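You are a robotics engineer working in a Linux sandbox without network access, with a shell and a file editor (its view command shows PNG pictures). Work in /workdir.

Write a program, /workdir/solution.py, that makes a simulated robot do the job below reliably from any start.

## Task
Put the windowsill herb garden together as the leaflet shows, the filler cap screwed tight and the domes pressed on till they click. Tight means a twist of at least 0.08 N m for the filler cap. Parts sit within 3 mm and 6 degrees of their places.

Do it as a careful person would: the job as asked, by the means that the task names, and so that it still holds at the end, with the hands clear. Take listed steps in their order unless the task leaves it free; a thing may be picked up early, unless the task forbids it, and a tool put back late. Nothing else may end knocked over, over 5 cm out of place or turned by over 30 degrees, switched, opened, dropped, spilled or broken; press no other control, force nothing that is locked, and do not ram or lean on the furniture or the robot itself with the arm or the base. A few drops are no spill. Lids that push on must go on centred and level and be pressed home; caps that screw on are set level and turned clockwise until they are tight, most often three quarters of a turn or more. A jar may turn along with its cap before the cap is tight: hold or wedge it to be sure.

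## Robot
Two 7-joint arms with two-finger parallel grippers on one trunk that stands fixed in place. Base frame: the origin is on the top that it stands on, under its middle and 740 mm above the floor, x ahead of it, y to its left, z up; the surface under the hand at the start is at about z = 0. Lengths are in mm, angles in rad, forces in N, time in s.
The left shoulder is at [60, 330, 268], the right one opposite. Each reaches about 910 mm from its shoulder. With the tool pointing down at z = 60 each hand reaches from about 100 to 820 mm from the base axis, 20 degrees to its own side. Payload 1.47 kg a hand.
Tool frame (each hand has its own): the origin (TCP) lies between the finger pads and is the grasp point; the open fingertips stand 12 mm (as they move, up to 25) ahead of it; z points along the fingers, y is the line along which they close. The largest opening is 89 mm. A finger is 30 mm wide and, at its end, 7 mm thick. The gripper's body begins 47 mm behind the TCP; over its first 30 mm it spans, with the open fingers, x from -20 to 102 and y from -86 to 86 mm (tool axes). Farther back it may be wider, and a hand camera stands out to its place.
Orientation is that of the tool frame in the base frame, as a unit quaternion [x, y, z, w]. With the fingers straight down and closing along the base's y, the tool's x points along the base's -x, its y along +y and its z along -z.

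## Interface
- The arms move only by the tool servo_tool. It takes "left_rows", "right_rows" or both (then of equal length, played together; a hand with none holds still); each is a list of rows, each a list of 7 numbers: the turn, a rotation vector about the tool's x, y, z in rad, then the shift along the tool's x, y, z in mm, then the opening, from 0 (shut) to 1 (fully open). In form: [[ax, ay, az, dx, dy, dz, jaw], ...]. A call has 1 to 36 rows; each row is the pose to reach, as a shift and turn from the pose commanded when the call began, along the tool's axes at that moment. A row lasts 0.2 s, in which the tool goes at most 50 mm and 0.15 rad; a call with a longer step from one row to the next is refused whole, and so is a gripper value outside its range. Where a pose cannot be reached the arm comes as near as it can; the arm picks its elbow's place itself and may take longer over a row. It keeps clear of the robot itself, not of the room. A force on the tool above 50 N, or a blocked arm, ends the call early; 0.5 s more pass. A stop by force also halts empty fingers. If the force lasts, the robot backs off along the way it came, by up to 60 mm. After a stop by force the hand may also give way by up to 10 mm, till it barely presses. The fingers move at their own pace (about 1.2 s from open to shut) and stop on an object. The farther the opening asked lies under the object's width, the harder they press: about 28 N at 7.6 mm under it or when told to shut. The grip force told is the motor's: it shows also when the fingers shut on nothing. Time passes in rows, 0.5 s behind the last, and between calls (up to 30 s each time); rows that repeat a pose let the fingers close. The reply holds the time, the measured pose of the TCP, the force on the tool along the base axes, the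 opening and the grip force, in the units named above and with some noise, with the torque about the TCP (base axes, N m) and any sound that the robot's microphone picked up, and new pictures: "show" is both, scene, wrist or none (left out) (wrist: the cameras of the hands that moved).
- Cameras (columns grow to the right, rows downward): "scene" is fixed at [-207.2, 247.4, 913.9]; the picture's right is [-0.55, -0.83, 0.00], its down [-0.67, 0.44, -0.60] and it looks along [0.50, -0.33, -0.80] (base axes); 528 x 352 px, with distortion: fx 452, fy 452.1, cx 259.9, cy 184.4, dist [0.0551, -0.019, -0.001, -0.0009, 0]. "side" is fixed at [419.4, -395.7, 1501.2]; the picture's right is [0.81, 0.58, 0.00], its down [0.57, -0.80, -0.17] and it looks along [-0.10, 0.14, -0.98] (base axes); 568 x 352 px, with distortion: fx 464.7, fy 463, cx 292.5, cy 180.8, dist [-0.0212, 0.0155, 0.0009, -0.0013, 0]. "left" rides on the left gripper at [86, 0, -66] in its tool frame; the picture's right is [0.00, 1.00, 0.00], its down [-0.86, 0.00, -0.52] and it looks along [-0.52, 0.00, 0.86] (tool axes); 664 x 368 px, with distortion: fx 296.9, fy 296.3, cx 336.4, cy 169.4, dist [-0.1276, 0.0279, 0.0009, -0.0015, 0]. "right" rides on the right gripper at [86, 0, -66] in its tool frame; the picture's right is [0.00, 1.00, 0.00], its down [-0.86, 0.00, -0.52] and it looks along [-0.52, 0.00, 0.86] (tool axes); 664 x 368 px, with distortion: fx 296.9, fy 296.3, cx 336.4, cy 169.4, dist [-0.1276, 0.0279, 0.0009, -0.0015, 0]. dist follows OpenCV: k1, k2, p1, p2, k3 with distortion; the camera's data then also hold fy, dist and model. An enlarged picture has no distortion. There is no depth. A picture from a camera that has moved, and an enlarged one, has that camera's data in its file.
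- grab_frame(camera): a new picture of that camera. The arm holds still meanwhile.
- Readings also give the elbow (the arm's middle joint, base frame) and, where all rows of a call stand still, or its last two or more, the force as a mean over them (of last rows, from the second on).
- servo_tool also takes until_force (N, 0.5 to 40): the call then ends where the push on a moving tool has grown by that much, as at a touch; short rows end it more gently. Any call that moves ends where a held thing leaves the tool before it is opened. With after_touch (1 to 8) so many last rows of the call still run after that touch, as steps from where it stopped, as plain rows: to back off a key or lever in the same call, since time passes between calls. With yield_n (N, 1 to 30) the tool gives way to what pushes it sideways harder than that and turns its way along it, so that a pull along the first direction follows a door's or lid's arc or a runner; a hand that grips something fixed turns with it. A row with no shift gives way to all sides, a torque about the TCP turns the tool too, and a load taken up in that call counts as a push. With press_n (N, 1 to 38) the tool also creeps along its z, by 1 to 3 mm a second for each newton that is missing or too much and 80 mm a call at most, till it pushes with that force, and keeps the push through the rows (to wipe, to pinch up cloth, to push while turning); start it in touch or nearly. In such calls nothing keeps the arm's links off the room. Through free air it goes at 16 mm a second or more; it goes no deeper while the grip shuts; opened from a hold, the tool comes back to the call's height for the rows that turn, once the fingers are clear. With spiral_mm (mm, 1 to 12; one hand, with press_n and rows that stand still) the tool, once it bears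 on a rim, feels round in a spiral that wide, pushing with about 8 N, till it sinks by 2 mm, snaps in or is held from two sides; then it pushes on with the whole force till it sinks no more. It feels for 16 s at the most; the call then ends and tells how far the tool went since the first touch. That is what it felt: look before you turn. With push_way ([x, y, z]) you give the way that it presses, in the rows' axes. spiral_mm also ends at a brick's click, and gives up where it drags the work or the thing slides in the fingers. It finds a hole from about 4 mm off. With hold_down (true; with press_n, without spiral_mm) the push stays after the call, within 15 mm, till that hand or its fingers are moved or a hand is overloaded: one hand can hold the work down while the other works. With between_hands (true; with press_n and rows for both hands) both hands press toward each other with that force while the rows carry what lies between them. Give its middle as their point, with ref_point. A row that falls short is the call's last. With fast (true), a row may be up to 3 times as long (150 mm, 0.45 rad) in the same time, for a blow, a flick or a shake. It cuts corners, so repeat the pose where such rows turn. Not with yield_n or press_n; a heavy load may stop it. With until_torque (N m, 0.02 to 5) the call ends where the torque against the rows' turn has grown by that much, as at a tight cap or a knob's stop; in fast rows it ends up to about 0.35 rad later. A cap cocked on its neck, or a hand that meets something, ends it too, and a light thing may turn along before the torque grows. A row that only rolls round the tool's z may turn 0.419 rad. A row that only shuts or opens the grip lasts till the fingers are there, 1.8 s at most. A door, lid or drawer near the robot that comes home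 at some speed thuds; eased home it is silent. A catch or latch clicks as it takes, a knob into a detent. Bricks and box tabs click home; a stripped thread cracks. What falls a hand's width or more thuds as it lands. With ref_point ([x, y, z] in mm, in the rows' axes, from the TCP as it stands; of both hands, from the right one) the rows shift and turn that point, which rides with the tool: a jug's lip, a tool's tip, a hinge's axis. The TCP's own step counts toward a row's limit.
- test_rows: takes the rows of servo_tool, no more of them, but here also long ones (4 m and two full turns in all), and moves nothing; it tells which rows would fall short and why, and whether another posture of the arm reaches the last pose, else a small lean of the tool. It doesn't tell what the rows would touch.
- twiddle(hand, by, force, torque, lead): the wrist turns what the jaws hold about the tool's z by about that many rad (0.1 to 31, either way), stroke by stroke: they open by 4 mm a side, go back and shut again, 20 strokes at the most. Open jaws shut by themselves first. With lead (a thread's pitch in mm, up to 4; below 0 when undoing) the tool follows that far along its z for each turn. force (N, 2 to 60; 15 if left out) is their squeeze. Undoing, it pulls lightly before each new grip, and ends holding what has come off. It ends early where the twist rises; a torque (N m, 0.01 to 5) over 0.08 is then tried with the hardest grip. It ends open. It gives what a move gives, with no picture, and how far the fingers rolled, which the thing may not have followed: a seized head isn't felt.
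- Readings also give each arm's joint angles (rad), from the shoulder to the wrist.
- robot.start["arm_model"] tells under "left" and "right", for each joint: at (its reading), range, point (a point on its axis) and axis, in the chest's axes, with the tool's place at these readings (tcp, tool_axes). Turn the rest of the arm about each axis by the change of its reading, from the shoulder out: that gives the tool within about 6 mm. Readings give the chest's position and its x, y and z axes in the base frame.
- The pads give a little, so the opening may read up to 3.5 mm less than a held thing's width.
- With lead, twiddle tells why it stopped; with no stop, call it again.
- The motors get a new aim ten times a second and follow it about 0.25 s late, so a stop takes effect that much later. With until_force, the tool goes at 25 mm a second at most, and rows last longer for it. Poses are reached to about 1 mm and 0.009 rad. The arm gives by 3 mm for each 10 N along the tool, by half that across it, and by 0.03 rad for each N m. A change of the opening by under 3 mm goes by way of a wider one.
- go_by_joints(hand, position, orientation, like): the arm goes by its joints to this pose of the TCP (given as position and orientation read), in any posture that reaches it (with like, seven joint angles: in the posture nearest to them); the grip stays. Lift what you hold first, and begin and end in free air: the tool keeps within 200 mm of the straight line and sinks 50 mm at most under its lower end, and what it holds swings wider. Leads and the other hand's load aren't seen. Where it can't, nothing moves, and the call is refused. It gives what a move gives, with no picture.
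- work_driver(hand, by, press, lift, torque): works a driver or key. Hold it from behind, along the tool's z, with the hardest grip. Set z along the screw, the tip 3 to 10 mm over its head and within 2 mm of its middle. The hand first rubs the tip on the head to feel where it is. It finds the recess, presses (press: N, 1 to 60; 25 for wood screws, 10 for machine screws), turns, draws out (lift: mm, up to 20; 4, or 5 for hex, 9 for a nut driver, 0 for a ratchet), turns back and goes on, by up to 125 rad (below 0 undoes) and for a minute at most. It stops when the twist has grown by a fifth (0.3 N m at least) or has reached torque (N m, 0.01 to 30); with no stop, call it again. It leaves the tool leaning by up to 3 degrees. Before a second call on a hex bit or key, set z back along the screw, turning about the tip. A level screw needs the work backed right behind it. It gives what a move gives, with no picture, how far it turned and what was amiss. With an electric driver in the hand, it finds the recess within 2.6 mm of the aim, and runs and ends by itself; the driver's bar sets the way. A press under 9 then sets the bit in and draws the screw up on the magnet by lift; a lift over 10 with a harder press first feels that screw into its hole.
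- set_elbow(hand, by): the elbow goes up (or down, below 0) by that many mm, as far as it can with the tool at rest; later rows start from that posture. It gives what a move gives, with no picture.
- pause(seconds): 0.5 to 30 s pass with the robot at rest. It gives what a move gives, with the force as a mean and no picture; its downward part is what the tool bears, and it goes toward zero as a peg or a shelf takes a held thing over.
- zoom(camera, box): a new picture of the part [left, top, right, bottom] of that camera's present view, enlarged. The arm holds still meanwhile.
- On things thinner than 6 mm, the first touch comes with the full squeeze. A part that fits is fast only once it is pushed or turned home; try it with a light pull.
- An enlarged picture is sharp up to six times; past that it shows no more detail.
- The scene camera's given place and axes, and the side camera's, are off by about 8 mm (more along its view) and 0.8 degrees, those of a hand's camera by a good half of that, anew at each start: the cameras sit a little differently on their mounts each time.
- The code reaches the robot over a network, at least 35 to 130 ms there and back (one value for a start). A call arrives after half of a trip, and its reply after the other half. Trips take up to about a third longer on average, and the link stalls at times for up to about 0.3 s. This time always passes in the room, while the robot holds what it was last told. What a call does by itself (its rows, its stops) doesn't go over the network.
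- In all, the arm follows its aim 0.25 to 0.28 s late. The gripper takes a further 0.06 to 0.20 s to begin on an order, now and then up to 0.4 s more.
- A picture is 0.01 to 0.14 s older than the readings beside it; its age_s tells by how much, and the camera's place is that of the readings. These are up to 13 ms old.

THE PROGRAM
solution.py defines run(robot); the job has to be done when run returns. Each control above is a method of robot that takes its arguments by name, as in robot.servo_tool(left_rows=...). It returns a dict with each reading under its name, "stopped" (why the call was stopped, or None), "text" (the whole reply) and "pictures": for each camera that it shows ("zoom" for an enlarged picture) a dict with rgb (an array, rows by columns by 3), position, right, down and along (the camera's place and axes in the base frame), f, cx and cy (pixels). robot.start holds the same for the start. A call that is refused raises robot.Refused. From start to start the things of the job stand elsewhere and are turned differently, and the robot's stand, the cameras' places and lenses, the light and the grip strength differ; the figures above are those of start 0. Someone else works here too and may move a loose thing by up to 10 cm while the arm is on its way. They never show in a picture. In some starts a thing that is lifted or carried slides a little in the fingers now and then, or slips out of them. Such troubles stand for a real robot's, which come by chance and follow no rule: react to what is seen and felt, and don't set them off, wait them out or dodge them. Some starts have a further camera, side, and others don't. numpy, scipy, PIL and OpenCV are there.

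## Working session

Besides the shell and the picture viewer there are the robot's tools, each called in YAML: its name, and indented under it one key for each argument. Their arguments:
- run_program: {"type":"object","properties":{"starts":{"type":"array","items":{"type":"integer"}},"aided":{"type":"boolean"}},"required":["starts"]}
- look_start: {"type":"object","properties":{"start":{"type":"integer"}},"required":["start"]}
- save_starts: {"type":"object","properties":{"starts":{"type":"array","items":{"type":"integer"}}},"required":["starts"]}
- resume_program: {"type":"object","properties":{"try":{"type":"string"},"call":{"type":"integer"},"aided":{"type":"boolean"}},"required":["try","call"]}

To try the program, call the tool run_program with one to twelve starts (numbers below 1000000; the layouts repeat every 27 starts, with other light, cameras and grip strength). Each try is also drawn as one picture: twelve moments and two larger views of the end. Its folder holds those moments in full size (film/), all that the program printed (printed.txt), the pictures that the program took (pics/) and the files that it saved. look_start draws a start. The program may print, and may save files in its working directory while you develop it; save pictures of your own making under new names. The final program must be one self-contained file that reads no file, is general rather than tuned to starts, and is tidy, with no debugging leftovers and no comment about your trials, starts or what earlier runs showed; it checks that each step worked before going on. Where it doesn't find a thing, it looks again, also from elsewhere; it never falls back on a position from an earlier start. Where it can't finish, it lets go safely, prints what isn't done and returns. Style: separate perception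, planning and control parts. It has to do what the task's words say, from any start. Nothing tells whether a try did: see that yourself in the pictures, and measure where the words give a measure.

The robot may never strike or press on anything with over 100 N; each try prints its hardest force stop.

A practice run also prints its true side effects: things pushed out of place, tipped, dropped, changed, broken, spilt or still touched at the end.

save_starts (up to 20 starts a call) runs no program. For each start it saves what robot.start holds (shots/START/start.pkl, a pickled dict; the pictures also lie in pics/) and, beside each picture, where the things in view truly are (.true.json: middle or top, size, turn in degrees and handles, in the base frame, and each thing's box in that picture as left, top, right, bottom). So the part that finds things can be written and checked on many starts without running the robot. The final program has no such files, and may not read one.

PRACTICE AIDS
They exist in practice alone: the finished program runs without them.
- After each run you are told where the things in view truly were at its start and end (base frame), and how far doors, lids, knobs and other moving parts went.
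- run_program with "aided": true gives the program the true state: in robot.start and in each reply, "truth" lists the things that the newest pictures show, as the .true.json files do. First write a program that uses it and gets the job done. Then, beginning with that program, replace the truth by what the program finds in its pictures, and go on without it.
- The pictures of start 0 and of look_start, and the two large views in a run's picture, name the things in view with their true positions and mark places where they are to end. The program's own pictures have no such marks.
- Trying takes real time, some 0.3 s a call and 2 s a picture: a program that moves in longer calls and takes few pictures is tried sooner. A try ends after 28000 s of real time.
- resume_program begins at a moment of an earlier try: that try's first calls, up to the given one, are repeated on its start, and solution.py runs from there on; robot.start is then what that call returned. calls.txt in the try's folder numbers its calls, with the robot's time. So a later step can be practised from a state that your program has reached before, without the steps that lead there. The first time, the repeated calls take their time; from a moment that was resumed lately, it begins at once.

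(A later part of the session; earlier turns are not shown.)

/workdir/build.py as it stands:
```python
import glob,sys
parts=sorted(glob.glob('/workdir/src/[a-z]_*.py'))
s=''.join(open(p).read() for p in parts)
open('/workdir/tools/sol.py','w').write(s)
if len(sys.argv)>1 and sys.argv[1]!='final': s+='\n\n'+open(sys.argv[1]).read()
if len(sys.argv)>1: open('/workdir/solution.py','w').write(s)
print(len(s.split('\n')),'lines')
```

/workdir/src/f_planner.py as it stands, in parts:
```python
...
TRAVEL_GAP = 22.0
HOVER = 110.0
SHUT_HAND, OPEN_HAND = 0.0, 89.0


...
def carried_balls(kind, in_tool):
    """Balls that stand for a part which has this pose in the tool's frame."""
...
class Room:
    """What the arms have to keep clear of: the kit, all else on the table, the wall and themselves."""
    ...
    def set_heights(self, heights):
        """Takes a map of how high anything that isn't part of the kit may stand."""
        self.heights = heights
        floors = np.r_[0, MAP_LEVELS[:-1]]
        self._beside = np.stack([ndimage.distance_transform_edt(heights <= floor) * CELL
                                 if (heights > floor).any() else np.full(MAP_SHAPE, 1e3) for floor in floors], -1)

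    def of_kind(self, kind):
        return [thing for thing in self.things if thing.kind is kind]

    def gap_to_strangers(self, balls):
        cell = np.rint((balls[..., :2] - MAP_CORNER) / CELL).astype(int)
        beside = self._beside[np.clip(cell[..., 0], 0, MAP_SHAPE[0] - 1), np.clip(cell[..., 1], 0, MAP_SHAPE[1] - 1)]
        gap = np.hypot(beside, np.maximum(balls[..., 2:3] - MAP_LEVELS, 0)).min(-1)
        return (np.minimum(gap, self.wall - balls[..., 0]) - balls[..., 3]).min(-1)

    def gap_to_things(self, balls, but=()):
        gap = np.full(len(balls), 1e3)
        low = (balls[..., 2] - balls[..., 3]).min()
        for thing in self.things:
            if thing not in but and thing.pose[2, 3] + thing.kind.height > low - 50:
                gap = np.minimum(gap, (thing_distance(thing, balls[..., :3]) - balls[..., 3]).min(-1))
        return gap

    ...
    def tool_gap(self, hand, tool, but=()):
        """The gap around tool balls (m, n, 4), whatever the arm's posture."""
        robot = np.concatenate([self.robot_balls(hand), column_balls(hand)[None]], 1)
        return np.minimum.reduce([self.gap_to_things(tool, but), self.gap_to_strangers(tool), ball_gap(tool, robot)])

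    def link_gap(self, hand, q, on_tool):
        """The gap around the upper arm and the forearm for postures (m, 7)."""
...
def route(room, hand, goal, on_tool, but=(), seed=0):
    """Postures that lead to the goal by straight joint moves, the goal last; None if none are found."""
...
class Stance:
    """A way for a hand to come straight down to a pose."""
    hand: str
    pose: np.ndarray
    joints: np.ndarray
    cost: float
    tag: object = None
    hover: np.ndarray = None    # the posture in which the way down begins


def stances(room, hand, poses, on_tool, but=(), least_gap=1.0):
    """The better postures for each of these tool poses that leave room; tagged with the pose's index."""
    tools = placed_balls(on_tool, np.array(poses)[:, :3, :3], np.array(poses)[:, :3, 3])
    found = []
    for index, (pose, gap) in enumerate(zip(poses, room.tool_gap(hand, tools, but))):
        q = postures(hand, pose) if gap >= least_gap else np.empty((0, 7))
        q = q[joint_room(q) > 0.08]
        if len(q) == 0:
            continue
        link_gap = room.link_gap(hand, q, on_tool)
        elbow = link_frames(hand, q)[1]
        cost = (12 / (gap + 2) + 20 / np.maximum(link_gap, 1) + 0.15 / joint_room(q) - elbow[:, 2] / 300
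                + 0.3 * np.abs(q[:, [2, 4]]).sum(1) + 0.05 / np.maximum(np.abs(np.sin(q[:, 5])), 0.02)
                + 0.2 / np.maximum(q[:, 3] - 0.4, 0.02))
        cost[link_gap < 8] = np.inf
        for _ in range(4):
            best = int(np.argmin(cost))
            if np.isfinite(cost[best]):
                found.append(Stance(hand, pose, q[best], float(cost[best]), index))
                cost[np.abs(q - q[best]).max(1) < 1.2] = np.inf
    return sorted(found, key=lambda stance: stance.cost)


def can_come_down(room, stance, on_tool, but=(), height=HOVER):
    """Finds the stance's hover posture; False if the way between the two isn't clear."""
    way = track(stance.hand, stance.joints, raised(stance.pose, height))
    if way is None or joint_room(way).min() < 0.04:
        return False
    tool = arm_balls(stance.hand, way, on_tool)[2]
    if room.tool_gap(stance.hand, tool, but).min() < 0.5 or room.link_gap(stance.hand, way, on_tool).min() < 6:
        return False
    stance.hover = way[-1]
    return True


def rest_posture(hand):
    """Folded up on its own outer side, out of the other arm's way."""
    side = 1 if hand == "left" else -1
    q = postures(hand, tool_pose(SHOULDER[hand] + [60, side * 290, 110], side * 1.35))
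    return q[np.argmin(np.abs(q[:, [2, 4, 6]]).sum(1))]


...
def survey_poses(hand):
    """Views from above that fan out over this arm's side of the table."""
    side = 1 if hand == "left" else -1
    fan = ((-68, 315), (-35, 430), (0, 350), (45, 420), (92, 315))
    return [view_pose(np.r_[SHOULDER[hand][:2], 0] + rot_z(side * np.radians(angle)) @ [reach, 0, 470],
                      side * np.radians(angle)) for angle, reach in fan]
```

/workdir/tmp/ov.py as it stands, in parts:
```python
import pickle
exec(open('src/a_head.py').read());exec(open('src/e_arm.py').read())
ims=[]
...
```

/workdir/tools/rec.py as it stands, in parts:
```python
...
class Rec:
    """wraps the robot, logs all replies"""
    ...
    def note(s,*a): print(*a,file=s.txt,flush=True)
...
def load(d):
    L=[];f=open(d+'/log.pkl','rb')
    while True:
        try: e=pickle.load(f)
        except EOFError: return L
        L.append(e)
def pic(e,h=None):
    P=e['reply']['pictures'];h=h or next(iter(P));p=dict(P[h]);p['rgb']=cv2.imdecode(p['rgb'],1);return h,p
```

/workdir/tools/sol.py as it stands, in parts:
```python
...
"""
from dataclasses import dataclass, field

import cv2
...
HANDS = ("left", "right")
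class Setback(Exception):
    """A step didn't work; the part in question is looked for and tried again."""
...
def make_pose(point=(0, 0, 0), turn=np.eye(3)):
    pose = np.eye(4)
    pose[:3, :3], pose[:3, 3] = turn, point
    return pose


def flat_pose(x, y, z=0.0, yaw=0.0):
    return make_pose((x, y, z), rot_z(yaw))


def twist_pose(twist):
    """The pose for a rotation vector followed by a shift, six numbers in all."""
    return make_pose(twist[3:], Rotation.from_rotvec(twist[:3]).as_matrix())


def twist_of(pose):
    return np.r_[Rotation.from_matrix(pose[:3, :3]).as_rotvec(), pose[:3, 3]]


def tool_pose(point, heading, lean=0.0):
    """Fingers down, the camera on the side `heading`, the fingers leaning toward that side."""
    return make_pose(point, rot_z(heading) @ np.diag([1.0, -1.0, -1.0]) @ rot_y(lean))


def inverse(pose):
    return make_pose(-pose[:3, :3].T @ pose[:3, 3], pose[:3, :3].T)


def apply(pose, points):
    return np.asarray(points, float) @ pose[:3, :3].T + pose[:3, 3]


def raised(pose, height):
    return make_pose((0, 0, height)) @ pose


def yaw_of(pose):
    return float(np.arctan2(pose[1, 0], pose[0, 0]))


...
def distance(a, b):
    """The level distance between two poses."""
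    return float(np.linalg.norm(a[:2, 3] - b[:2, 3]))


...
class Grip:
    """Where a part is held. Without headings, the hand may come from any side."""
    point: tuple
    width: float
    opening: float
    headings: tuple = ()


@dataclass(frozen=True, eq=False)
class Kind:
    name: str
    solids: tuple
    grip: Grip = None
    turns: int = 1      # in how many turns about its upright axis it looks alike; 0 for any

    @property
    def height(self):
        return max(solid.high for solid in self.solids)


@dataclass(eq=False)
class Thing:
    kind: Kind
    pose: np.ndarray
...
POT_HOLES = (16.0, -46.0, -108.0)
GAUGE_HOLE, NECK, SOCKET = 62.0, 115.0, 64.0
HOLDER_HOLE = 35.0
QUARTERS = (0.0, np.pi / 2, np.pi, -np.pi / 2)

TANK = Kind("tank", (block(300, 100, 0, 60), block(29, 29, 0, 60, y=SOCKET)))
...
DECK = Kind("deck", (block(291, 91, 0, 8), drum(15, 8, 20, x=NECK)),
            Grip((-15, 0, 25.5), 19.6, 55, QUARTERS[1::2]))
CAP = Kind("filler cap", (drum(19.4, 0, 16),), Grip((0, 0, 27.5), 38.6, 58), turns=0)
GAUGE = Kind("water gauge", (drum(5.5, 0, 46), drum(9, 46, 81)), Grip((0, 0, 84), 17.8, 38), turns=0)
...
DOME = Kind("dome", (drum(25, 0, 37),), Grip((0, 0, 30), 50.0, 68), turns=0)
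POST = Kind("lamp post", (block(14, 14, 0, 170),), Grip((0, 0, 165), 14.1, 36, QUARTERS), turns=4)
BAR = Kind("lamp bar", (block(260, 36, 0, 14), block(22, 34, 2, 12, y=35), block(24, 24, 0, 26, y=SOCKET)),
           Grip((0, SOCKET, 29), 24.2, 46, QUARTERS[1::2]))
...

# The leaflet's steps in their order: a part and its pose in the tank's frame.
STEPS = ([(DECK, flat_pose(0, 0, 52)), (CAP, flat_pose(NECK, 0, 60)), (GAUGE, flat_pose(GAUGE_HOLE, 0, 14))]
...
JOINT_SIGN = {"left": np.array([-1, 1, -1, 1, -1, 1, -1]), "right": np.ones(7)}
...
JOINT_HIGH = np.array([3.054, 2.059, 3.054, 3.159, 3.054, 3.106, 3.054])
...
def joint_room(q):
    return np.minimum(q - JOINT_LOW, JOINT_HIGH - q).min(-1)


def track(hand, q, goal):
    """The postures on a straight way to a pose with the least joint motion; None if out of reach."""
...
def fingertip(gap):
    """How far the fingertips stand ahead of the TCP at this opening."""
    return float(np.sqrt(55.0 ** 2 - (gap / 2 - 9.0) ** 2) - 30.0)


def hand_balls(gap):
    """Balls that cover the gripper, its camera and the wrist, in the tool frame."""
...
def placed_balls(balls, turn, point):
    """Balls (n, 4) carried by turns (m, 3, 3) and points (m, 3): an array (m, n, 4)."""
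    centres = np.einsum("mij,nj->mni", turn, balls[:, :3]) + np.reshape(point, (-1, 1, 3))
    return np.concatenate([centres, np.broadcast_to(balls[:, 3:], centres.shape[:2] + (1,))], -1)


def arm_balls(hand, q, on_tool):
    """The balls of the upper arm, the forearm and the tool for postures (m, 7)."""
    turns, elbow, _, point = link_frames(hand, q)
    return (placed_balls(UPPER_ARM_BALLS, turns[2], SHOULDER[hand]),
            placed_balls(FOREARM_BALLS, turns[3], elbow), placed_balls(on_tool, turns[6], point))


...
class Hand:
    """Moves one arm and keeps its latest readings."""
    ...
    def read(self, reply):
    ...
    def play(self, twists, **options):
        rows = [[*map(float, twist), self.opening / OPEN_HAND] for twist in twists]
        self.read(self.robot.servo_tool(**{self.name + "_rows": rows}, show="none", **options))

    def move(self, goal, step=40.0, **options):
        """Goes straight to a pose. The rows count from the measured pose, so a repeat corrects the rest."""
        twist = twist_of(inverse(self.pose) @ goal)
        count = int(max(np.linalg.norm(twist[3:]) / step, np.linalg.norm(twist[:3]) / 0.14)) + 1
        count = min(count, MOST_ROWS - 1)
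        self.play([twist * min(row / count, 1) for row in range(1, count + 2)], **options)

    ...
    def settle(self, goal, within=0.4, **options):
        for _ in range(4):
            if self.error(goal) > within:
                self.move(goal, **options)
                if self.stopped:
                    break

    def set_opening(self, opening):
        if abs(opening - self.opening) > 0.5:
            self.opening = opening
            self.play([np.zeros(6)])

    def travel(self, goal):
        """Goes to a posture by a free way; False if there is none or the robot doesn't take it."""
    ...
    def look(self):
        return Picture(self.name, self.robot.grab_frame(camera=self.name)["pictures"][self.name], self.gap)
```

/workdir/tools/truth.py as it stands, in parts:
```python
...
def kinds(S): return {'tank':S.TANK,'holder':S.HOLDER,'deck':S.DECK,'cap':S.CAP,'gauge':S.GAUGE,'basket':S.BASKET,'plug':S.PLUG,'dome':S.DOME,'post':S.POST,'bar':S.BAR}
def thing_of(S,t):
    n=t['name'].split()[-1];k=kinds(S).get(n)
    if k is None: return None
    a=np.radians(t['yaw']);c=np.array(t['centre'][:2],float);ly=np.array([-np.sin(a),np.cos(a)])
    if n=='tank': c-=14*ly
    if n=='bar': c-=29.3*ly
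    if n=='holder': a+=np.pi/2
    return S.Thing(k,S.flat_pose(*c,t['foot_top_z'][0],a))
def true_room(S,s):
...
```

View /workdir/tmp/a.png

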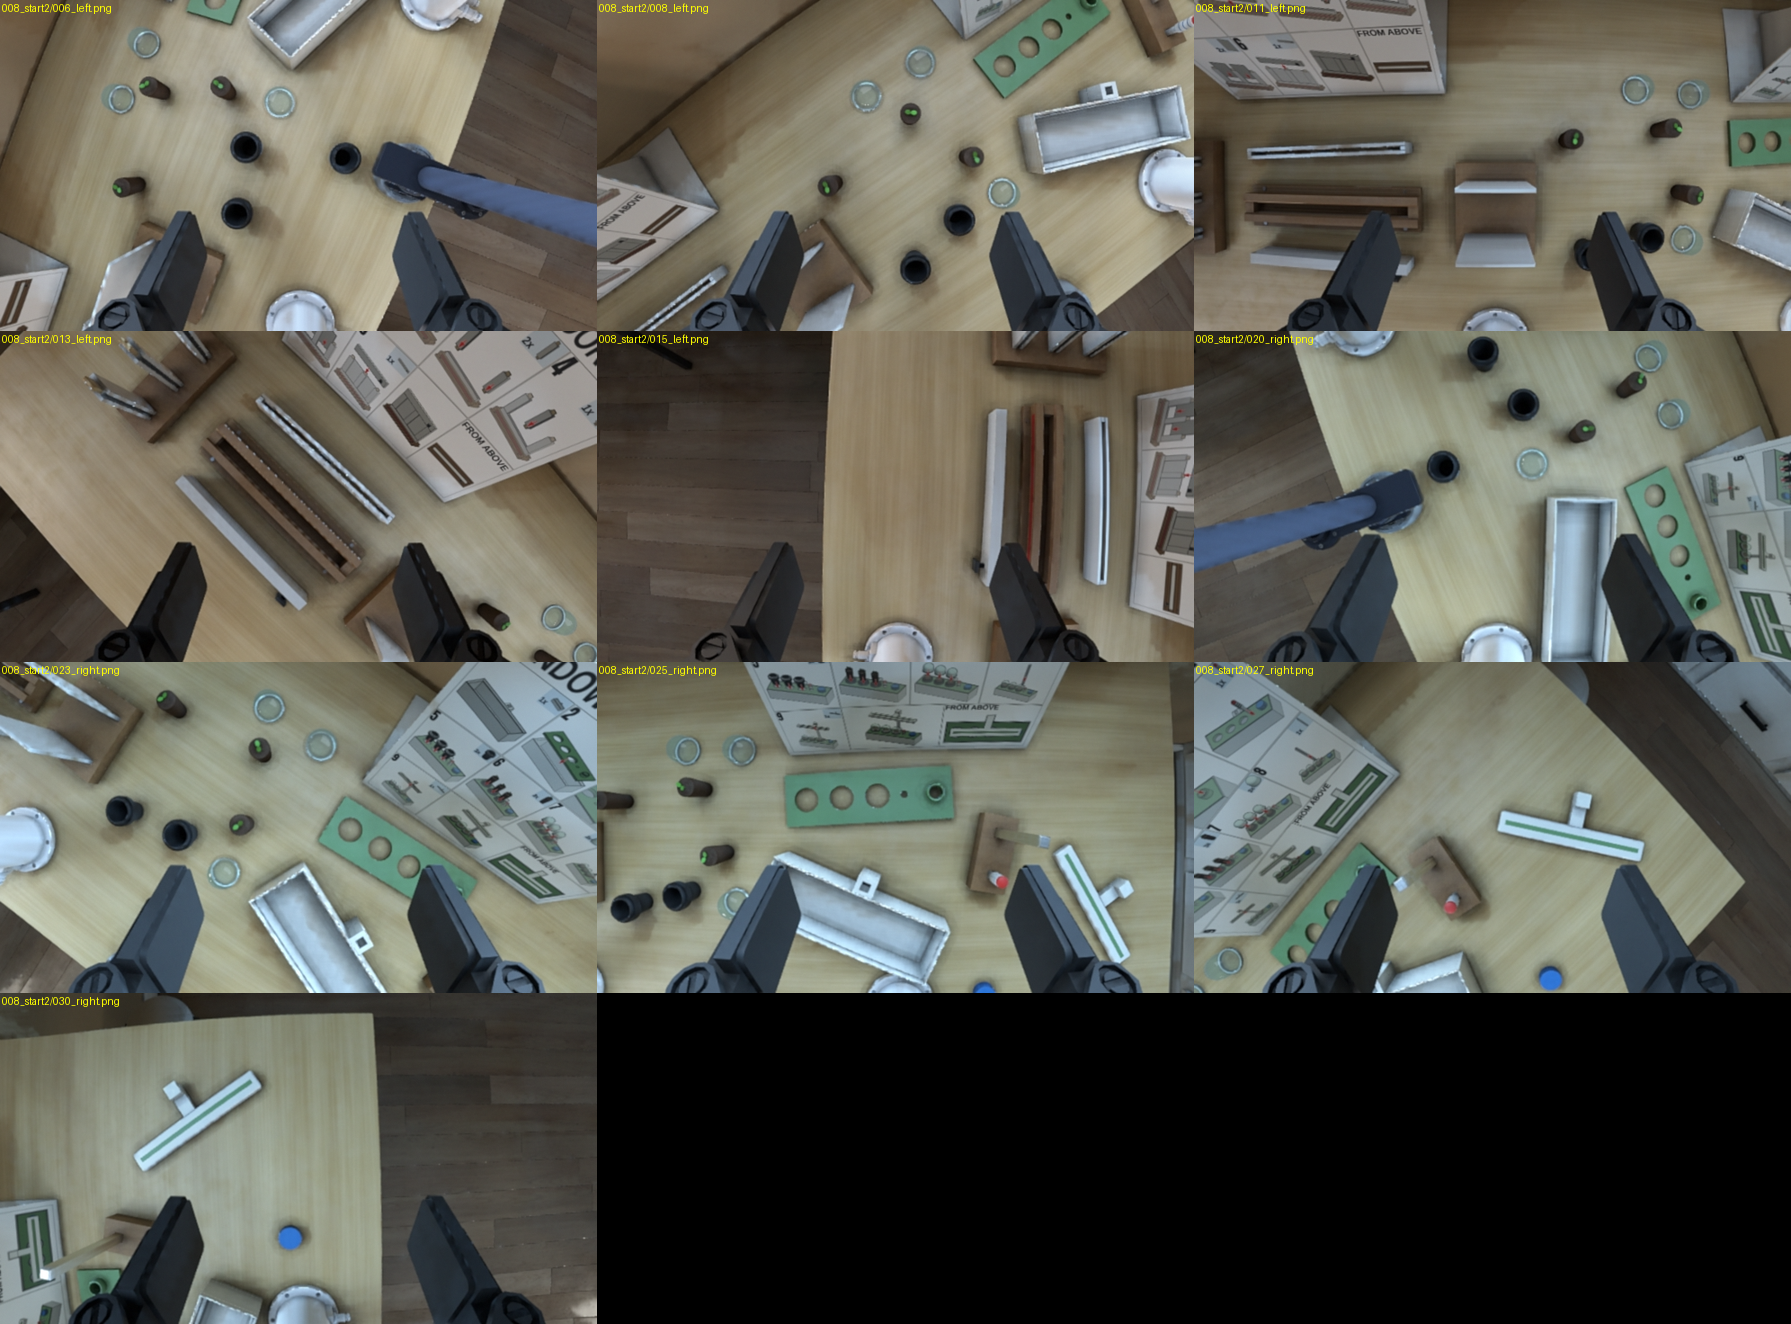

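```bash
cd /workdir; python3 - <<'E'
s=open('src/a_head.py').read()
s=s.replace('''def yaw_of(''','''def backed(pose, way):
    """A tool pose drawn back along its fingers."""
    return pose @ make_pose((0, 0, -way))


def yaw_of(''')
s=s.replace("from dataclasses import dataclass, field\n","import copy\nfrom dataclasses import dataclass, field\n")
open('src/a_head.py','w').write(s)

s=open('src/b_kit.py').read()
s=s.replace('''    """Where a part is held. Without headings, the hand may come from any side."""''','''    """Where the TCP goes in the part's frame, the part's width there and the sides the camera may take."""''')
s=s.replace("headings: tuple = ()","headings: tuple = (0.0,)")
s=s.replace("QUARTERS = (0.0, np.pi / 2, np.pi, -np.pi / 2)","ACROSS = (np.pi / 2, -np.pi / 2)").replace("QUARTERS[1::2]","ACROSS").replace(", 36, QUARTERS)",", 36)")
i=s.index("# The leaflet's steps")
s=s[:i]+'''
@dataclass(frozen=True, eq=False)
class Step:
    """A part, its pose in the tank's frame, and how far above that it first meets the others."""
    kind: Kind
    seat: np.ndarray
    depth: float


STEPS = ([Step(DECK, flat_pose(0, 0, 52), 8), Step(CAP, flat_pose(NECK, 0, 60), 12),
          Step(GAUGE, flat_pose(GAUGE_HOLE, 0, 14), 46)]
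         + [Step(kind, flat_pose(x, 0, z), depth)
            for kind, z, depth in ((BASKET, 26, 34), (PLUG, 29, 46), (DOME, 70, 6)) for x in POT_HOLES]
         + [Step(POST, flat_pose(0, SOCKET, 25), 35), Step(BAR, flat_pose(0, 0, 173), 22)])
'''
open('src/b_kit.py','w').write(s)

s=open('src/f_planner.py').read()
s=s.replace("raised(stance.pose, height))","backed(stance.pose, height))")
s=s.replace('''    tag: object = None
    hover: np.ndarray = None    # the posture in which the way down begins
''','''    on_tool: np.ndarray
    but: list
    hover: np.ndarray = None    # the posture in which the way down begins
    clear: bool = None
''')
s=s.replace("leave room; tagged with the pose's index.","leave room, the best first.")
s=s.replace("for index, (pose, gap) in enumerate(zip(poses, room.tool_gap(hand, tools, but))):","for pose, gap in zip(poses, room.tool_gap(hand, tools, but)):")
s=s.replace("float(cost[best]), index))","float(cost[best]), on_tool, but))")
i=s.index("def can_come_down");j=s.index("def rest_posture")
s=s[:i]+'''def can_come_down(room, stance):
    """Finds the stance's hover posture; False if the way between the two isn't clear."""
    if stance.clear is None:
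        hand, way = stance.hand, track(stance.hand, stance.joints, backed(stance.pose, HOVER))
        stance.clear = (way is not None and joint_room(way).min() > 0.04
                        and room.tool_gap(hand, arm_balls(hand, way, stance.on_tool)[2], stance.but).min() > 0.5
                        and room.link_gap(hand, way, stance.on_tool).min() > 6)
        stance.hover = way[-1] if stance.clear else None
    return stance.clear


def like_turns(kind):
    """The turns about its upright axis that leave a part alike."""
    count = kind.turns or 24
    return [flat_pose(0, 0, 0, 2 * np.pi * i / count) for i in range(count)]


def grip_poses(kind, leans):
    """Tool poses in the part's frame. A leaning finger ends with its lower corner as low as an upright one."""
    tip = fingertip(kind.grip.width)
    return [make_pose(kind.grip.point) @ flat_pose(0, 0, 0, heading) @ tool_pose(
        (-(tip - 6) * np.sin(lean), 0, tip * (np.cos(lean) - 1) + 13 * abs(np.sin(lean))), 0, lean)
        for heading in kind.grip.headings for lean in leans]


@dataclass(eq=False)
class Carry:
    """One hand takes a part and brings it to a goal: its seat, or a free spot on the table."""
    thing: Thing
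    pick: Stance
    put: Stance
    goal: np.ndarray
    cost: float


def plan_carry(room, thing, goal, under=(), leans=(0.0,)):
    """The best way to bring a part to a goal on top of the things `under`; None if there is none."""
    kind, at_rest, options = thing.kind, room.at_rest(), []
    turns = like_turns(kind)
    for hand in HANDS:
        for grip in grip_poses(kind, leans):
            picks = stances(at_rest, hand, [thing.pose @ turn @ grip for turn in turns],
                            hand_balls(kind.grip.opening), [thing])
            puts = picks and stances(at_rest, hand, [goal @ turn @ grip for turn in turns],
                                     hand_balls(kind.grip.width + RELEASE), [thing, *under])
            for pick in picks[:40]:
                reach = 0.15 * np.abs(pick.joints - room.joints[hand]).max()
                options += [Carry(thing, pick, put, goal,
                                  pick.cost + put.cost + reach + 0.4 * np.abs(pick.joints - put.joints).max())
                            for put in puts[:40]]
    options.sort(key=lambda carry: carry.cost)
    return next((carry for carry in options
                 if can_come_down(at_rest, carry.pick) and can_come_down(at_rest, carry.put)), None)


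def free_spots(room, thing):
    """Poses on the table with room all round for this part, those between the arms first."""
    yaw = yaw_of(thing.pose)
    spots = np.array([flat_pose(x, y, 0, yaw) for x in range(200, 480, 35) for y in range(-525, 526, 35)])
    balls = placed_balls(carried_balls(thing.kind, np.eye(4)), spots[:, :3, :3], spots[:, :3, 3])
    gap = np.minimum(room.gap_to_things(balls, [thing]), room.gap_to_strangers(balls))
    cost = np.linalg.norm(spots[:, :2, 3] - [320, thing.pose[1, 3] / 3], axis=1) - 5 * np.minimum(gap, 70)
    return [spots[i] for i in np.argsort(cost) if gap[i] > 25]


def plan_relay(room, thing, goal, under):
    """Brings a part that no upright hand can both take and seat to a spot from which one can."""
    for spot in free_spots(room, thing)[:24:2]:
        stand_in = Thing(thing.kind, spot)
        if plan_carry(room, stand_in, goal, [thing, *under]):
            for leans in ((0.0,), (-0.2, 0.2, -0.4, 0.4), (0.6, 0.8)):
                carry = plan_carry(room, thing, spot, leans=leans)
                if carry:
                    return carry
    return None


def plan_step(room, step):
    """The carry for a step of the leaflet, and whether it ends in the seat."""
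    tank = room.of_kind(TANK)[0]
    goal = tank.pose @ step.seat
    under = [thing for thing in room.things if thing is tank or thing.seat is not None and (
        thing.kind in (DECK, POST) or distance(thing.seat, step.seat) < 1)]
    loose = [thing for thing in room.of_kind(step.kind) if thing.seat is None]
    carries = [carry for carry in (plan_carry(room, thing, goal, under) for thing in loose) if carry]
    if carries:
        return min(carries, key=lambda carry: carry.cost), True
    for thing in loose:
        carry = plan_relay(room, thing, goal, under)
        if carry:
            return carry, False
    raise Setback(f"no way to bring the {step.kind.name} to its seat")


def free_roll(room, hand, on_tool, but, most=1.6):
    """How far the tool can roll back and on from where it stands."""
    q, limits = room.joints[hand], []
    for way in (-1, 1):
        rolls = np.arange(0, most, 0.1)
        line = q + np.outer(rolls, way * JOINT_SIGN[hand] * np.eye(7)[6])
        free = (room.gap(hand, line, on_tool, but) > 3) & (np.abs(line[:, 6]) < JOINT_HIGH[6] - 0.1)
        limits.append(way * rolls[max(np.argmin(np.r_[free, False]) - 1, 0)])
    return limits


'''+s[j:]
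s=s.replace("HOVER = 110.0\n","HOVER = 110.0\nRELEASE = 11.0\n")
s=s.replace('''    def of_kind(self, kind):''','''    def at_rest(self):
        """The same room with both arms out of the way."""
        room = copy.copy(self)
        room.joints = {hand: rest_posture(hand) for hand in HANDS}
        return room

    def of_kind(self, kind):''')
open('src/f_planner.py','w').write(s)
E
cat > src/h_job.py <<'E'


# ======================================================================================
# Control: the job
# ======================================================================================

class Assembly:
    """Works through the leaflet's steps and checks each of them."""

    def __init__(self, robot):
        self.robot = robot
        self.room = Room()
        self.eyes = Eyes(self.room)
        self.hands = {name: Hand(robot, name, self.room) for name in HANDS}

    @property
    def tank(self):
        return self.room.of_kind(TANK)[0]

    # Getting about

    def park(self, hand):
        rest = rest_posture(hand.name)
        if np.abs(self.room.joints[hand.name] - rest).max() > 0.3 and not hand.travel(rest):
            raise Setback(f"the {hand.name} arm can't get out of the way")

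    def go(self, hand, posture):
        self.park(self.hands[HANDS[1 - HANDS.index(hand.name)]])
        arrived = hand.travel(posture)
        self.check_hold(hand)
        if not arrived:
            raise Setback(f"the {hand.name} arm finds no way")

    def look_from(self, hand, poses):
        """A picture from the best of these poses; None if none of them can be reached."""
        options = stances(self.room.at_rest(), hand.name, poses, hand.balls(), least_gap=15)
        if not options:
            return None
        now = self.room.joints[hand.name]
        self.go(hand, min(options, key=lambda stance: stance.cost + 0.5 * np.abs(stance.joints - now).max()).joints)
        return hand.look()

    def survey(self):
        pictures = []
        for hand in self.hands.values():
            hand.set_opening(OPEN_HAND)
            pictures += [self.look_from(hand, [pose]) for pose in survey_poses(hand.name)]
        self.eyes.take_stock([picture for picture in pictures if picture])

    # Taking a part

    def check_hold(self, hand):
        if hand.load and abs(hand.gap - hand.load.kind.grip.width) > 6:
            name, hand.load = hand.load.kind.name, None
            raise Setback(f"the {name} isn't in the fingers")

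    def pick(self, hand, thing, stance):
        kind = thing.kind
        grip, planned = inverse(thing.pose) @ stance.pose, thing.pose
        hand.set_opening(kind.grip.opening)
        self.go(hand, stance.hover)
        above = kind.height - grip[2, 3] + fingertip(kind.grip.opening) + 12
        for _ in range(2):
            self.eyes.locate(thing, hand.look())
            if distance(thing.pose, planned) > 10:
                raise Setback(f"the {kind.name} has been moved")
            hand.settle(backed(thing.pose @ grip, above), within=0.8)
        goal = thing.pose @ grip
        hand.move(goal, step=5, until_force=5)
        if hand.stopped:
            raise Setback(f"the fingers met something on their way to the {kind.name}")
        hand.settle(goal, until_force=5)
        hand.set_opening(SHUT_HAND)
        hand.load, hand.in_tool = thing, inverse(hand.pose) @ thing.pose
        hand.in_tool[1, 3] -= apply(hand.in_tool, kind.grip.point)[1]
        self.check_hold(hand)
        hand.move(backed(hand.pose, 35), step=12)
        self.check_hold(hand)
        hand.move(backed(goal, HOVER))
        self.check_hold(hand)

    # Putting it in

    def aim(self, hand, seat):
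        """Looks at the garden and at the part in the fingers; the tool pose that seats the part."""
        picture = hand.look()
        self.eyes.locate_garden(picture, hand.load)
        hand.in_tool = self.eyes.held(hand.load, hand.in_tool, picture)
        return nearest_like(hand.load.kind, self.tank.pose @ seat, hand.in_tool, hand.pose)

    def let_go(self, hand):
        thing, hand.load = hand.load, None
        thing.pose = hand.pose @ hand.in_tool
        hand.set_opening(thing.kind.grip.opening if thing.kind is DECK else thing.kind.grip.width + RELEASE)

    def withdraw(self, hand):
        hand.move(backed(hand.pose, 30), step=12)
        hand.move(backed(hand.pose, HOVER - 30))

    def insert(self, hand, step):
        """Lowers the part into its seat; how far above the seat it came to rest."""
        goal = self.aim(hand, step.seat)
        hand.move(raised(goal, step.depth + 18))
        self.check_hold(hand)
        goal = self.aim(hand, step.seat)
        hand.settle(raised(goal, step.depth + 4), within=0.3)
        self.check_hold(hand)
        hand.move(raised(goal, -3), step=2, until_force=3)
        return goal

    def put_in(self, hand, step):
        kind, thing = step.kind, hand.load
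        goal = self.insert(hand, step)

        def short():
            return hand.pose[2, 3] - goal[2, 3]

        if short() > (8 if kind is CAP else 4):
            hand.play([np.zeros(6)] * 4, press_n=8, spiral_mm=3)
        if kind is DOME:
            hand.play([np.zeros(6)] * 8, press_n=10)
        if short() > (8 if kind is CAP else 4):
            raise Setback(f"the {kind.name} doesn't go in")
        if kind is CAP:
            self.screw_tight(hand)
        self.let_go(hand)
        self.withdraw(hand)
        thing.seat = step.seat
        self.eyes.check_seated(thing, hand.look())

    def screw_tight(self, hand):
        under = [hand.load, self.tank, *self.room.of_kind(DECK)]
        back, on = free_roll(self.room, hand.name, hand_balls(CAP.grip.width + 20), under)
        back, turned = max(back, on - 1.9), 0.0
        self.robot.note("window", back, on)
        stroke, start = on, hand.pose
        while turned < 16:
            hand.read(self.robot.twiddle(hand=hand.name, by=float(stroke), force=20, torque=0.15, lead=3))
            hand.opening = hand.gap
            self.robot.note("roll now", twist_of(inverse(start) @ hand.pose)[2])
            turned += stroke
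            if "rose" in hand.text:
                return
            goal = start @ twist_pose([0, 0, back, 0, 0, start[2, 3] - hand.pose[2, 3]])
            hand.move(goal)
            hand.settle(goal)
            stroke = on - back
        raise Setback("the filler cap doesn't get tight")

    def set_down(self, hand, spot):
        goal = nearest_like(hand.load.kind, spot, hand.in_tool, hand.pose)
        hand.move(raised(goal, 12))
        self.check_hold(hand)
        hand.move(raised(goal, -4), step=2, until_force=3)
        thing = hand.load
        self.let_go(hand)
        self.withdraw(hand)
        thing.pose = flat_pose(*thing.pose[:2, 3], 0, yaw_of(thing.pose))

    def do(self, step):
        """Carries out one step, if need be by way of a free spot."""
        final = False
        while not final:
            carry, final = plan_step(self.room, step)
            hand = self.hands[carry.pick.hand]
            self.pick(hand, carry.thing, carry.pick)
            self.go(hand, carry.put.hover)
            if final:
                self.put_in(hand, step)
            else:
                self.set_down(hand, carry.goal)

    def run(self):
        for hand in self.hands.values():
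            hand.move(make_pose(np.clip(hand.pose[:3, 3], [-1e3, -1e3, 340], [430, 1e3, 1e3]), hand.pose[:3, :3]))
        self.survey()
        for step in STEPS:
            self.do(step)
        for hand in self.hands.values():
            self.park(hand)
E
python3 - <<'E'
s=open('/workdir/src/f_planner.py').read()
s=s.replace('''def grip_poses(''','''def nearest_like(kind, goal, in_tool, tool):
    """The tool pose nearest to `tool` that gives a held part this pose, or one that is alike."""
    between = inverse(goal) @ tool @ in_tool
    yaw = np.arctan2(between[1, 0] - between[0, 1], between[0, 0] + between[1, 1])
    if kind.turns:
        yaw = np.round(yaw * kind.turns / (2 * np.pi)) * 2 * np.pi / kind.turns
    return goal @ flat_pose(0, 0, 0, yaw) @ inverse(in_tool)


def grip_poses(''')
open('/workdir/src/f_planner.py','w').write(s)
E
cat > tmp/dev_aided.py <<'E'
import sys,time,os,traceback;sys.path.insert(0,'/workdir/tools')
from rec import Rec
import truth as TR, types
S=types.SimpleNamespace(**globals())
START=int(os.getcwd().split('start')[-1])
class Eyes:
    def __init__(s,room): s.room=room
    def seen(s,kind): return [(TR.thing_of(S,t),t) for t in R.last.get('truth',[]) if TR.kinds(S).get(t['name'].split()[-1]) is kind]
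    def take_stock(s,pics):
        r=TR.true_room(S,START%27);s.room.things=r.things;s.room.set_heights(r.heights);s.room.wall=r.wall
    def locate(s,thing,pic):
        others=[t for t in s.room.of_kind(thing.kind) if t is not thing]
        c=[(x,t) for x,t in s.seen(thing.kind) if all(distance(x.pose,o.pose)>15 for o in others)]
        if not c: R.note('NOT SEEN',thing.kind.name);return
        x,t=min(c,key=lambda x:distance(x[0].pose,thing.pose));d=distance(x.pose,thing.pose)
        if d>3 or t['tilt']>3: print('MOVED',thing.kind.name,round(d),t['centre'],'tilt',t['tilt'],'call',R.n)
        if t['tilt']>20: raise RuntimeError('lying')
        thing.pose=x.pose if thing.kind.turns else flat_pose(*x.pose[:3,3],yaw_of(thing.pose))
    def locate_garden(s,pic,load=None):
        tank=s.room.of_kind(TANK)[0]
        for x,t in s.seen(TANK):
            if distance(x.pose,tank.pose)>3: print('MOVED tank',round(distance(x.pose,tank.pose)),'call',R.n)
            tank.pose=x.pose
        for t in s.room.things:
            if t.seat is not None: t.pose=tank.pose@t.seat
    def held(s,thing,in_tool,pic):
        h=A.hands[pic.hand];k=thing.kind;P=h.pose@in_tool
        mid=apply(P,[0,29.3 if k is BAR else 0,k.height/2]);c=s.seen(k)
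        if not c: R.note('HELD NOT SEEN');return in_tool
        x,t=min(c,key=lambda x:np.linalg.norm(x[1]['centre']-mid));d=h.pose[:3,:3].T@(t['centre']-mid)
        R.note('   held',k.name,d.round(1),'tilt',t['tilt'])
        if np.linalg.norm(d)>2.5 or t['tilt']>2:
            print('SLID',k.name,d.round(1),'tilt',t['tilt'],'call',R.n)
            if t['tilt']<=2: in_tool=make_pose(d*[1,0,1])@in_tool
        return in_tool
    def check_seated(s,thing,pic):
        s.locate_garden(pic);c=s.seen(thing.kind)
        if not c: return
        x,t=min(c,key=lambda x:distance(x[0].pose,thing.pose));d=(inverse(thing.pose)@x.pose)[:3,3]
        R.note('   seated',thing.kind.name,d.round(1),'tilt',t['tilt'])
        if np.linalg.norm(d)>2.5 and thing.kind is not BAR or t['tilt']>4: print('BADSEAT',thing.kind.name,d.round(1),t['tilt'],'call',R.n)
def labelled(name):
    fn=getattr(Assembly,name)
    def f(self,*a):
        old=R.label;k=next((x.kind.name for x in a if hasattr(x,'kind')),'');R.label=name+' '+k;R.note('==',R.label)
        try: return fn(self,*a)
        finally: R.label=old
    setattr(Assembly,name,f)
for n in('survey','pick','put_in','set_down'): labelled(n)
_do=Assembly.do
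def do(self,step):
    for i in range(3):
        try: return _do(self,step)
        except Setback as e:
            print('SETBACK',e,'call',R.n,'t',R.last.get('time'));R.note('SETBACK',e)
            for h in self.hands.values():
                if h.load: raise
                if h.pose[2,3]<200:
                    h.set_opening(max(h.opening,60));h.move(backed(h.pose,80));R.label='after setback';h.look()
                    for t in R.last.get('truth',[]):
                        if t['tilt']>5: print('  tilted',t['name'],t['centre'],t['tilt'],t['foot_top_z'])
    raise Setback('gave up')
Assembly.do=do
def run(robot):
    global R,A
    R=Rec(robot);A=Assembly(R)
    try: A.run();print('done')
    except Exception as e: print('END',traceback.format_exc()[-300:])
E
python3 build.py tmp/dev_aided.py; cat > tmp/feas.py <<'E'
import sys,time;sys.path.insert(0,'tools')
import sol as S,numpy as np
from truth import *
for s in map(int,sys.argv[1:]) if len(sys.argv)>1 else range(20):
    t0=time.time();room=true_room(S,s);tank=room.of_kind(S.TANK)[0];out=[]
    for st in S.STEPS:
        final=False
        while not final:
            try: c,final=S.plan_step(room,st)
            except S.Setback as e: out.append('FAIL '+st.kind.name);break
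            h=c.pick.hand;t=c.thing;k=t.kind
            room.joints={x:(room.joints[x] if x==h else S.rest_posture(x)) for x in S.HANDS}
            a=S.route(room,h,c.pick.hover,S.hand_balls(k.grip.opening));room.joints[h]=c.pick.hover
            b=S.route(room,h,c.put.hover,np.vstack([S.hand_balls(k.grip.width),S.carried_balls(k,S.inverse(c.pick.pose)@t.pose)]),[t]);room.joints[h]=c.put.hover
            fl=lambda q:'f' if q[5]<0 else ''
            out.append(k.name.split()[-1][:2]+':'+h[0].upper()+'%.0f'%c.cost+'(%s%s,%s%s)'%(len(a) if a else 'X',fl(c.pick.joints),len(b) if b else 'X',fl(c.put.joints))+('' if final else ' RELAY%s lean%.1f'%(c.goal[:2,3],np.arccos(-c.pick.pose[2,2]))))
            t.pose=c.goal
            if final: t.seat=st.seat
    print(s,' '.join(out),'%.0fs'%(time.time()-t0),flush=True)
E
(timeout 560 python3 tmp/feas.py 3 7 10 12 17 > tmp/f1.txt &  timeout 560 python3 tmp/feas.py 9 13 18 14 2 > tmp/f2.txt; wait); cat tmp/f1.txt tmp/f2.txt
```

```text
1036 lines
3 de:L-1(2,1) ca:R3(2f,1f) ga:R2(1,3f) ba:L-0(1,1) ba:L1(2f,1) ba:R-0(2,2) RELAY[445. 175.] lean0.4 ba:L-1(2,3) pl:L-1(1,1) pl:L-1(1,1) pl:L-1(1,1) do:L-1(1,1) do:L-1(1,1) do:L-0(2,1) po:R-1(1,1) ba:R-1(1,1) 17s
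7 de:L-1(2,1) ca:L1(3,1) RELAY[ 445. -105.] lean0.4 ca:L-1(1,1) ga:R0(1,1) ba:L-1(1,1) ba:L-1(1,1) ba:L1(1f,1) pl:L-1(1,1) pl:L-1(1,1) pl:L-1(1,1) do:L-1(1,1) do:L-1(1,1) do:L-0(1,2) RELAY[410.  35.] lean0.2 do:L-1(1,1) po:R-2(1,1) ba:R-1(1,2) 16s
10 de:R-0(1,3) ca:R-2(1,1) ga:R-1(1,1) ba:R-1(1,1) ba:R-0(1,1) ba:R1(1f,2) pl:R-1(1,1) pl:R-0(3,2) pl:R0(1,1) do:R-1(1,1) do:R1(1f,1) do:R3(1f,1) po:R-1(1,1) ba:R0(1,1) 11s
12 de:R0(2,1) ca:L1(1,2f) ga:L1(2,3f) ba:L2(1f,1f) ba:L2(3f,1f) ba:L2(3f,2) pl:L1(1,2f) pl:R-0(2,1) pl:L-1(1,1) do:L1(1,2f) do:L1(3,2f) do:L1(1f,2) po:L-1(1,1) ba:R-1(1,3) 12s
17 de:R1(1,2f) ca:R1(1,1f) ga:R1(1,3f) ba:R1(2,2f) ba:R-0(1,1) ba:R1(1f,2) pl:R1(1,2f) pl:R-0(1,1) pl:R1(1f,2) do:R1(1,2f) do:R-0(2,3) do:R2(1f,1) po:R-2(1,1) ba:R0(1,1) 11s
9 de:R1(2,3f) ca:L-1(3,1) ga:L-0(1,1) ba:L-1(1,1) ba:R1(1,1f) ba:R2(1,2f) pl:L-1(1,1) pl:R1(3,2f) pl:L1(1f,1) RELAY[305. 140.] lean0.0 pl:R1(1,2f) do:L-1(1,1) do:R1(2,2f) do:L-1(2,2) RELAY[305.  70.] lean0.0 do:R1(1,2f) po:R-1(3,1) ba:R-0(1,1) 16s
13 de:L-0(3,3) ca:R-0(1,2) ga:L0(2,1) ba:L-1(1,1) ba:R-1(1,1) ba:L-1(1,1) pl:L-1(1,1) pl:L-1(1,1) pl:L0(1,1) do:L-1(1,1) do:R-0(2,1) do:R-1(1,1) RELAY[305. 175.] lean0.4 do:R-1(1,1) po:R-2(1,1) ba:R-1(1,2) 15s
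18 de:R2(1,3f) ca:R2(3f,3f) ga:R2(1f,1f) ba:R1(2,2f) ba:L-1(1,1) ba:L-1(1,1) pl:R1(3,1f) pl:L-1(1,1) pl:L-1(1,1) RELAY[375. -70.] lean0.2 pl:L-2(1,1) do:R1(2,1f) do:L-1(3,1) do:L-1(1,1) po:R2(1,1) ba:R1(1,3) 21s
14 de:R-0(3,1) ca:R-2(1,1) ga:R-0(1,1) ba:L-0(1,1) ba:L1(1f,1) ba:L3(1f,1) pl:L-0(1,1) pl:L-1(2,2) pl:L1(1f,1) do:L-1(2,1) do:L-1(1,1) do:L1(1f,1) po:R-2(1,1) ba:R-0(1,1) 7s
2 de:L-0(2,1) ca:R2(1f,1f) ga:R2(3,1f) ba:L-1(1,1) ba:L-1(1,1) ba:R-1(1,1) pl:L-1(2,1) pl:L-1(1,1) pl:L-1(1,1) do:L-1(1,1) do:L-1(3,1) do:L-1(1,1) po:R-2(1,1) ba:R-1(1,1) 8s
```

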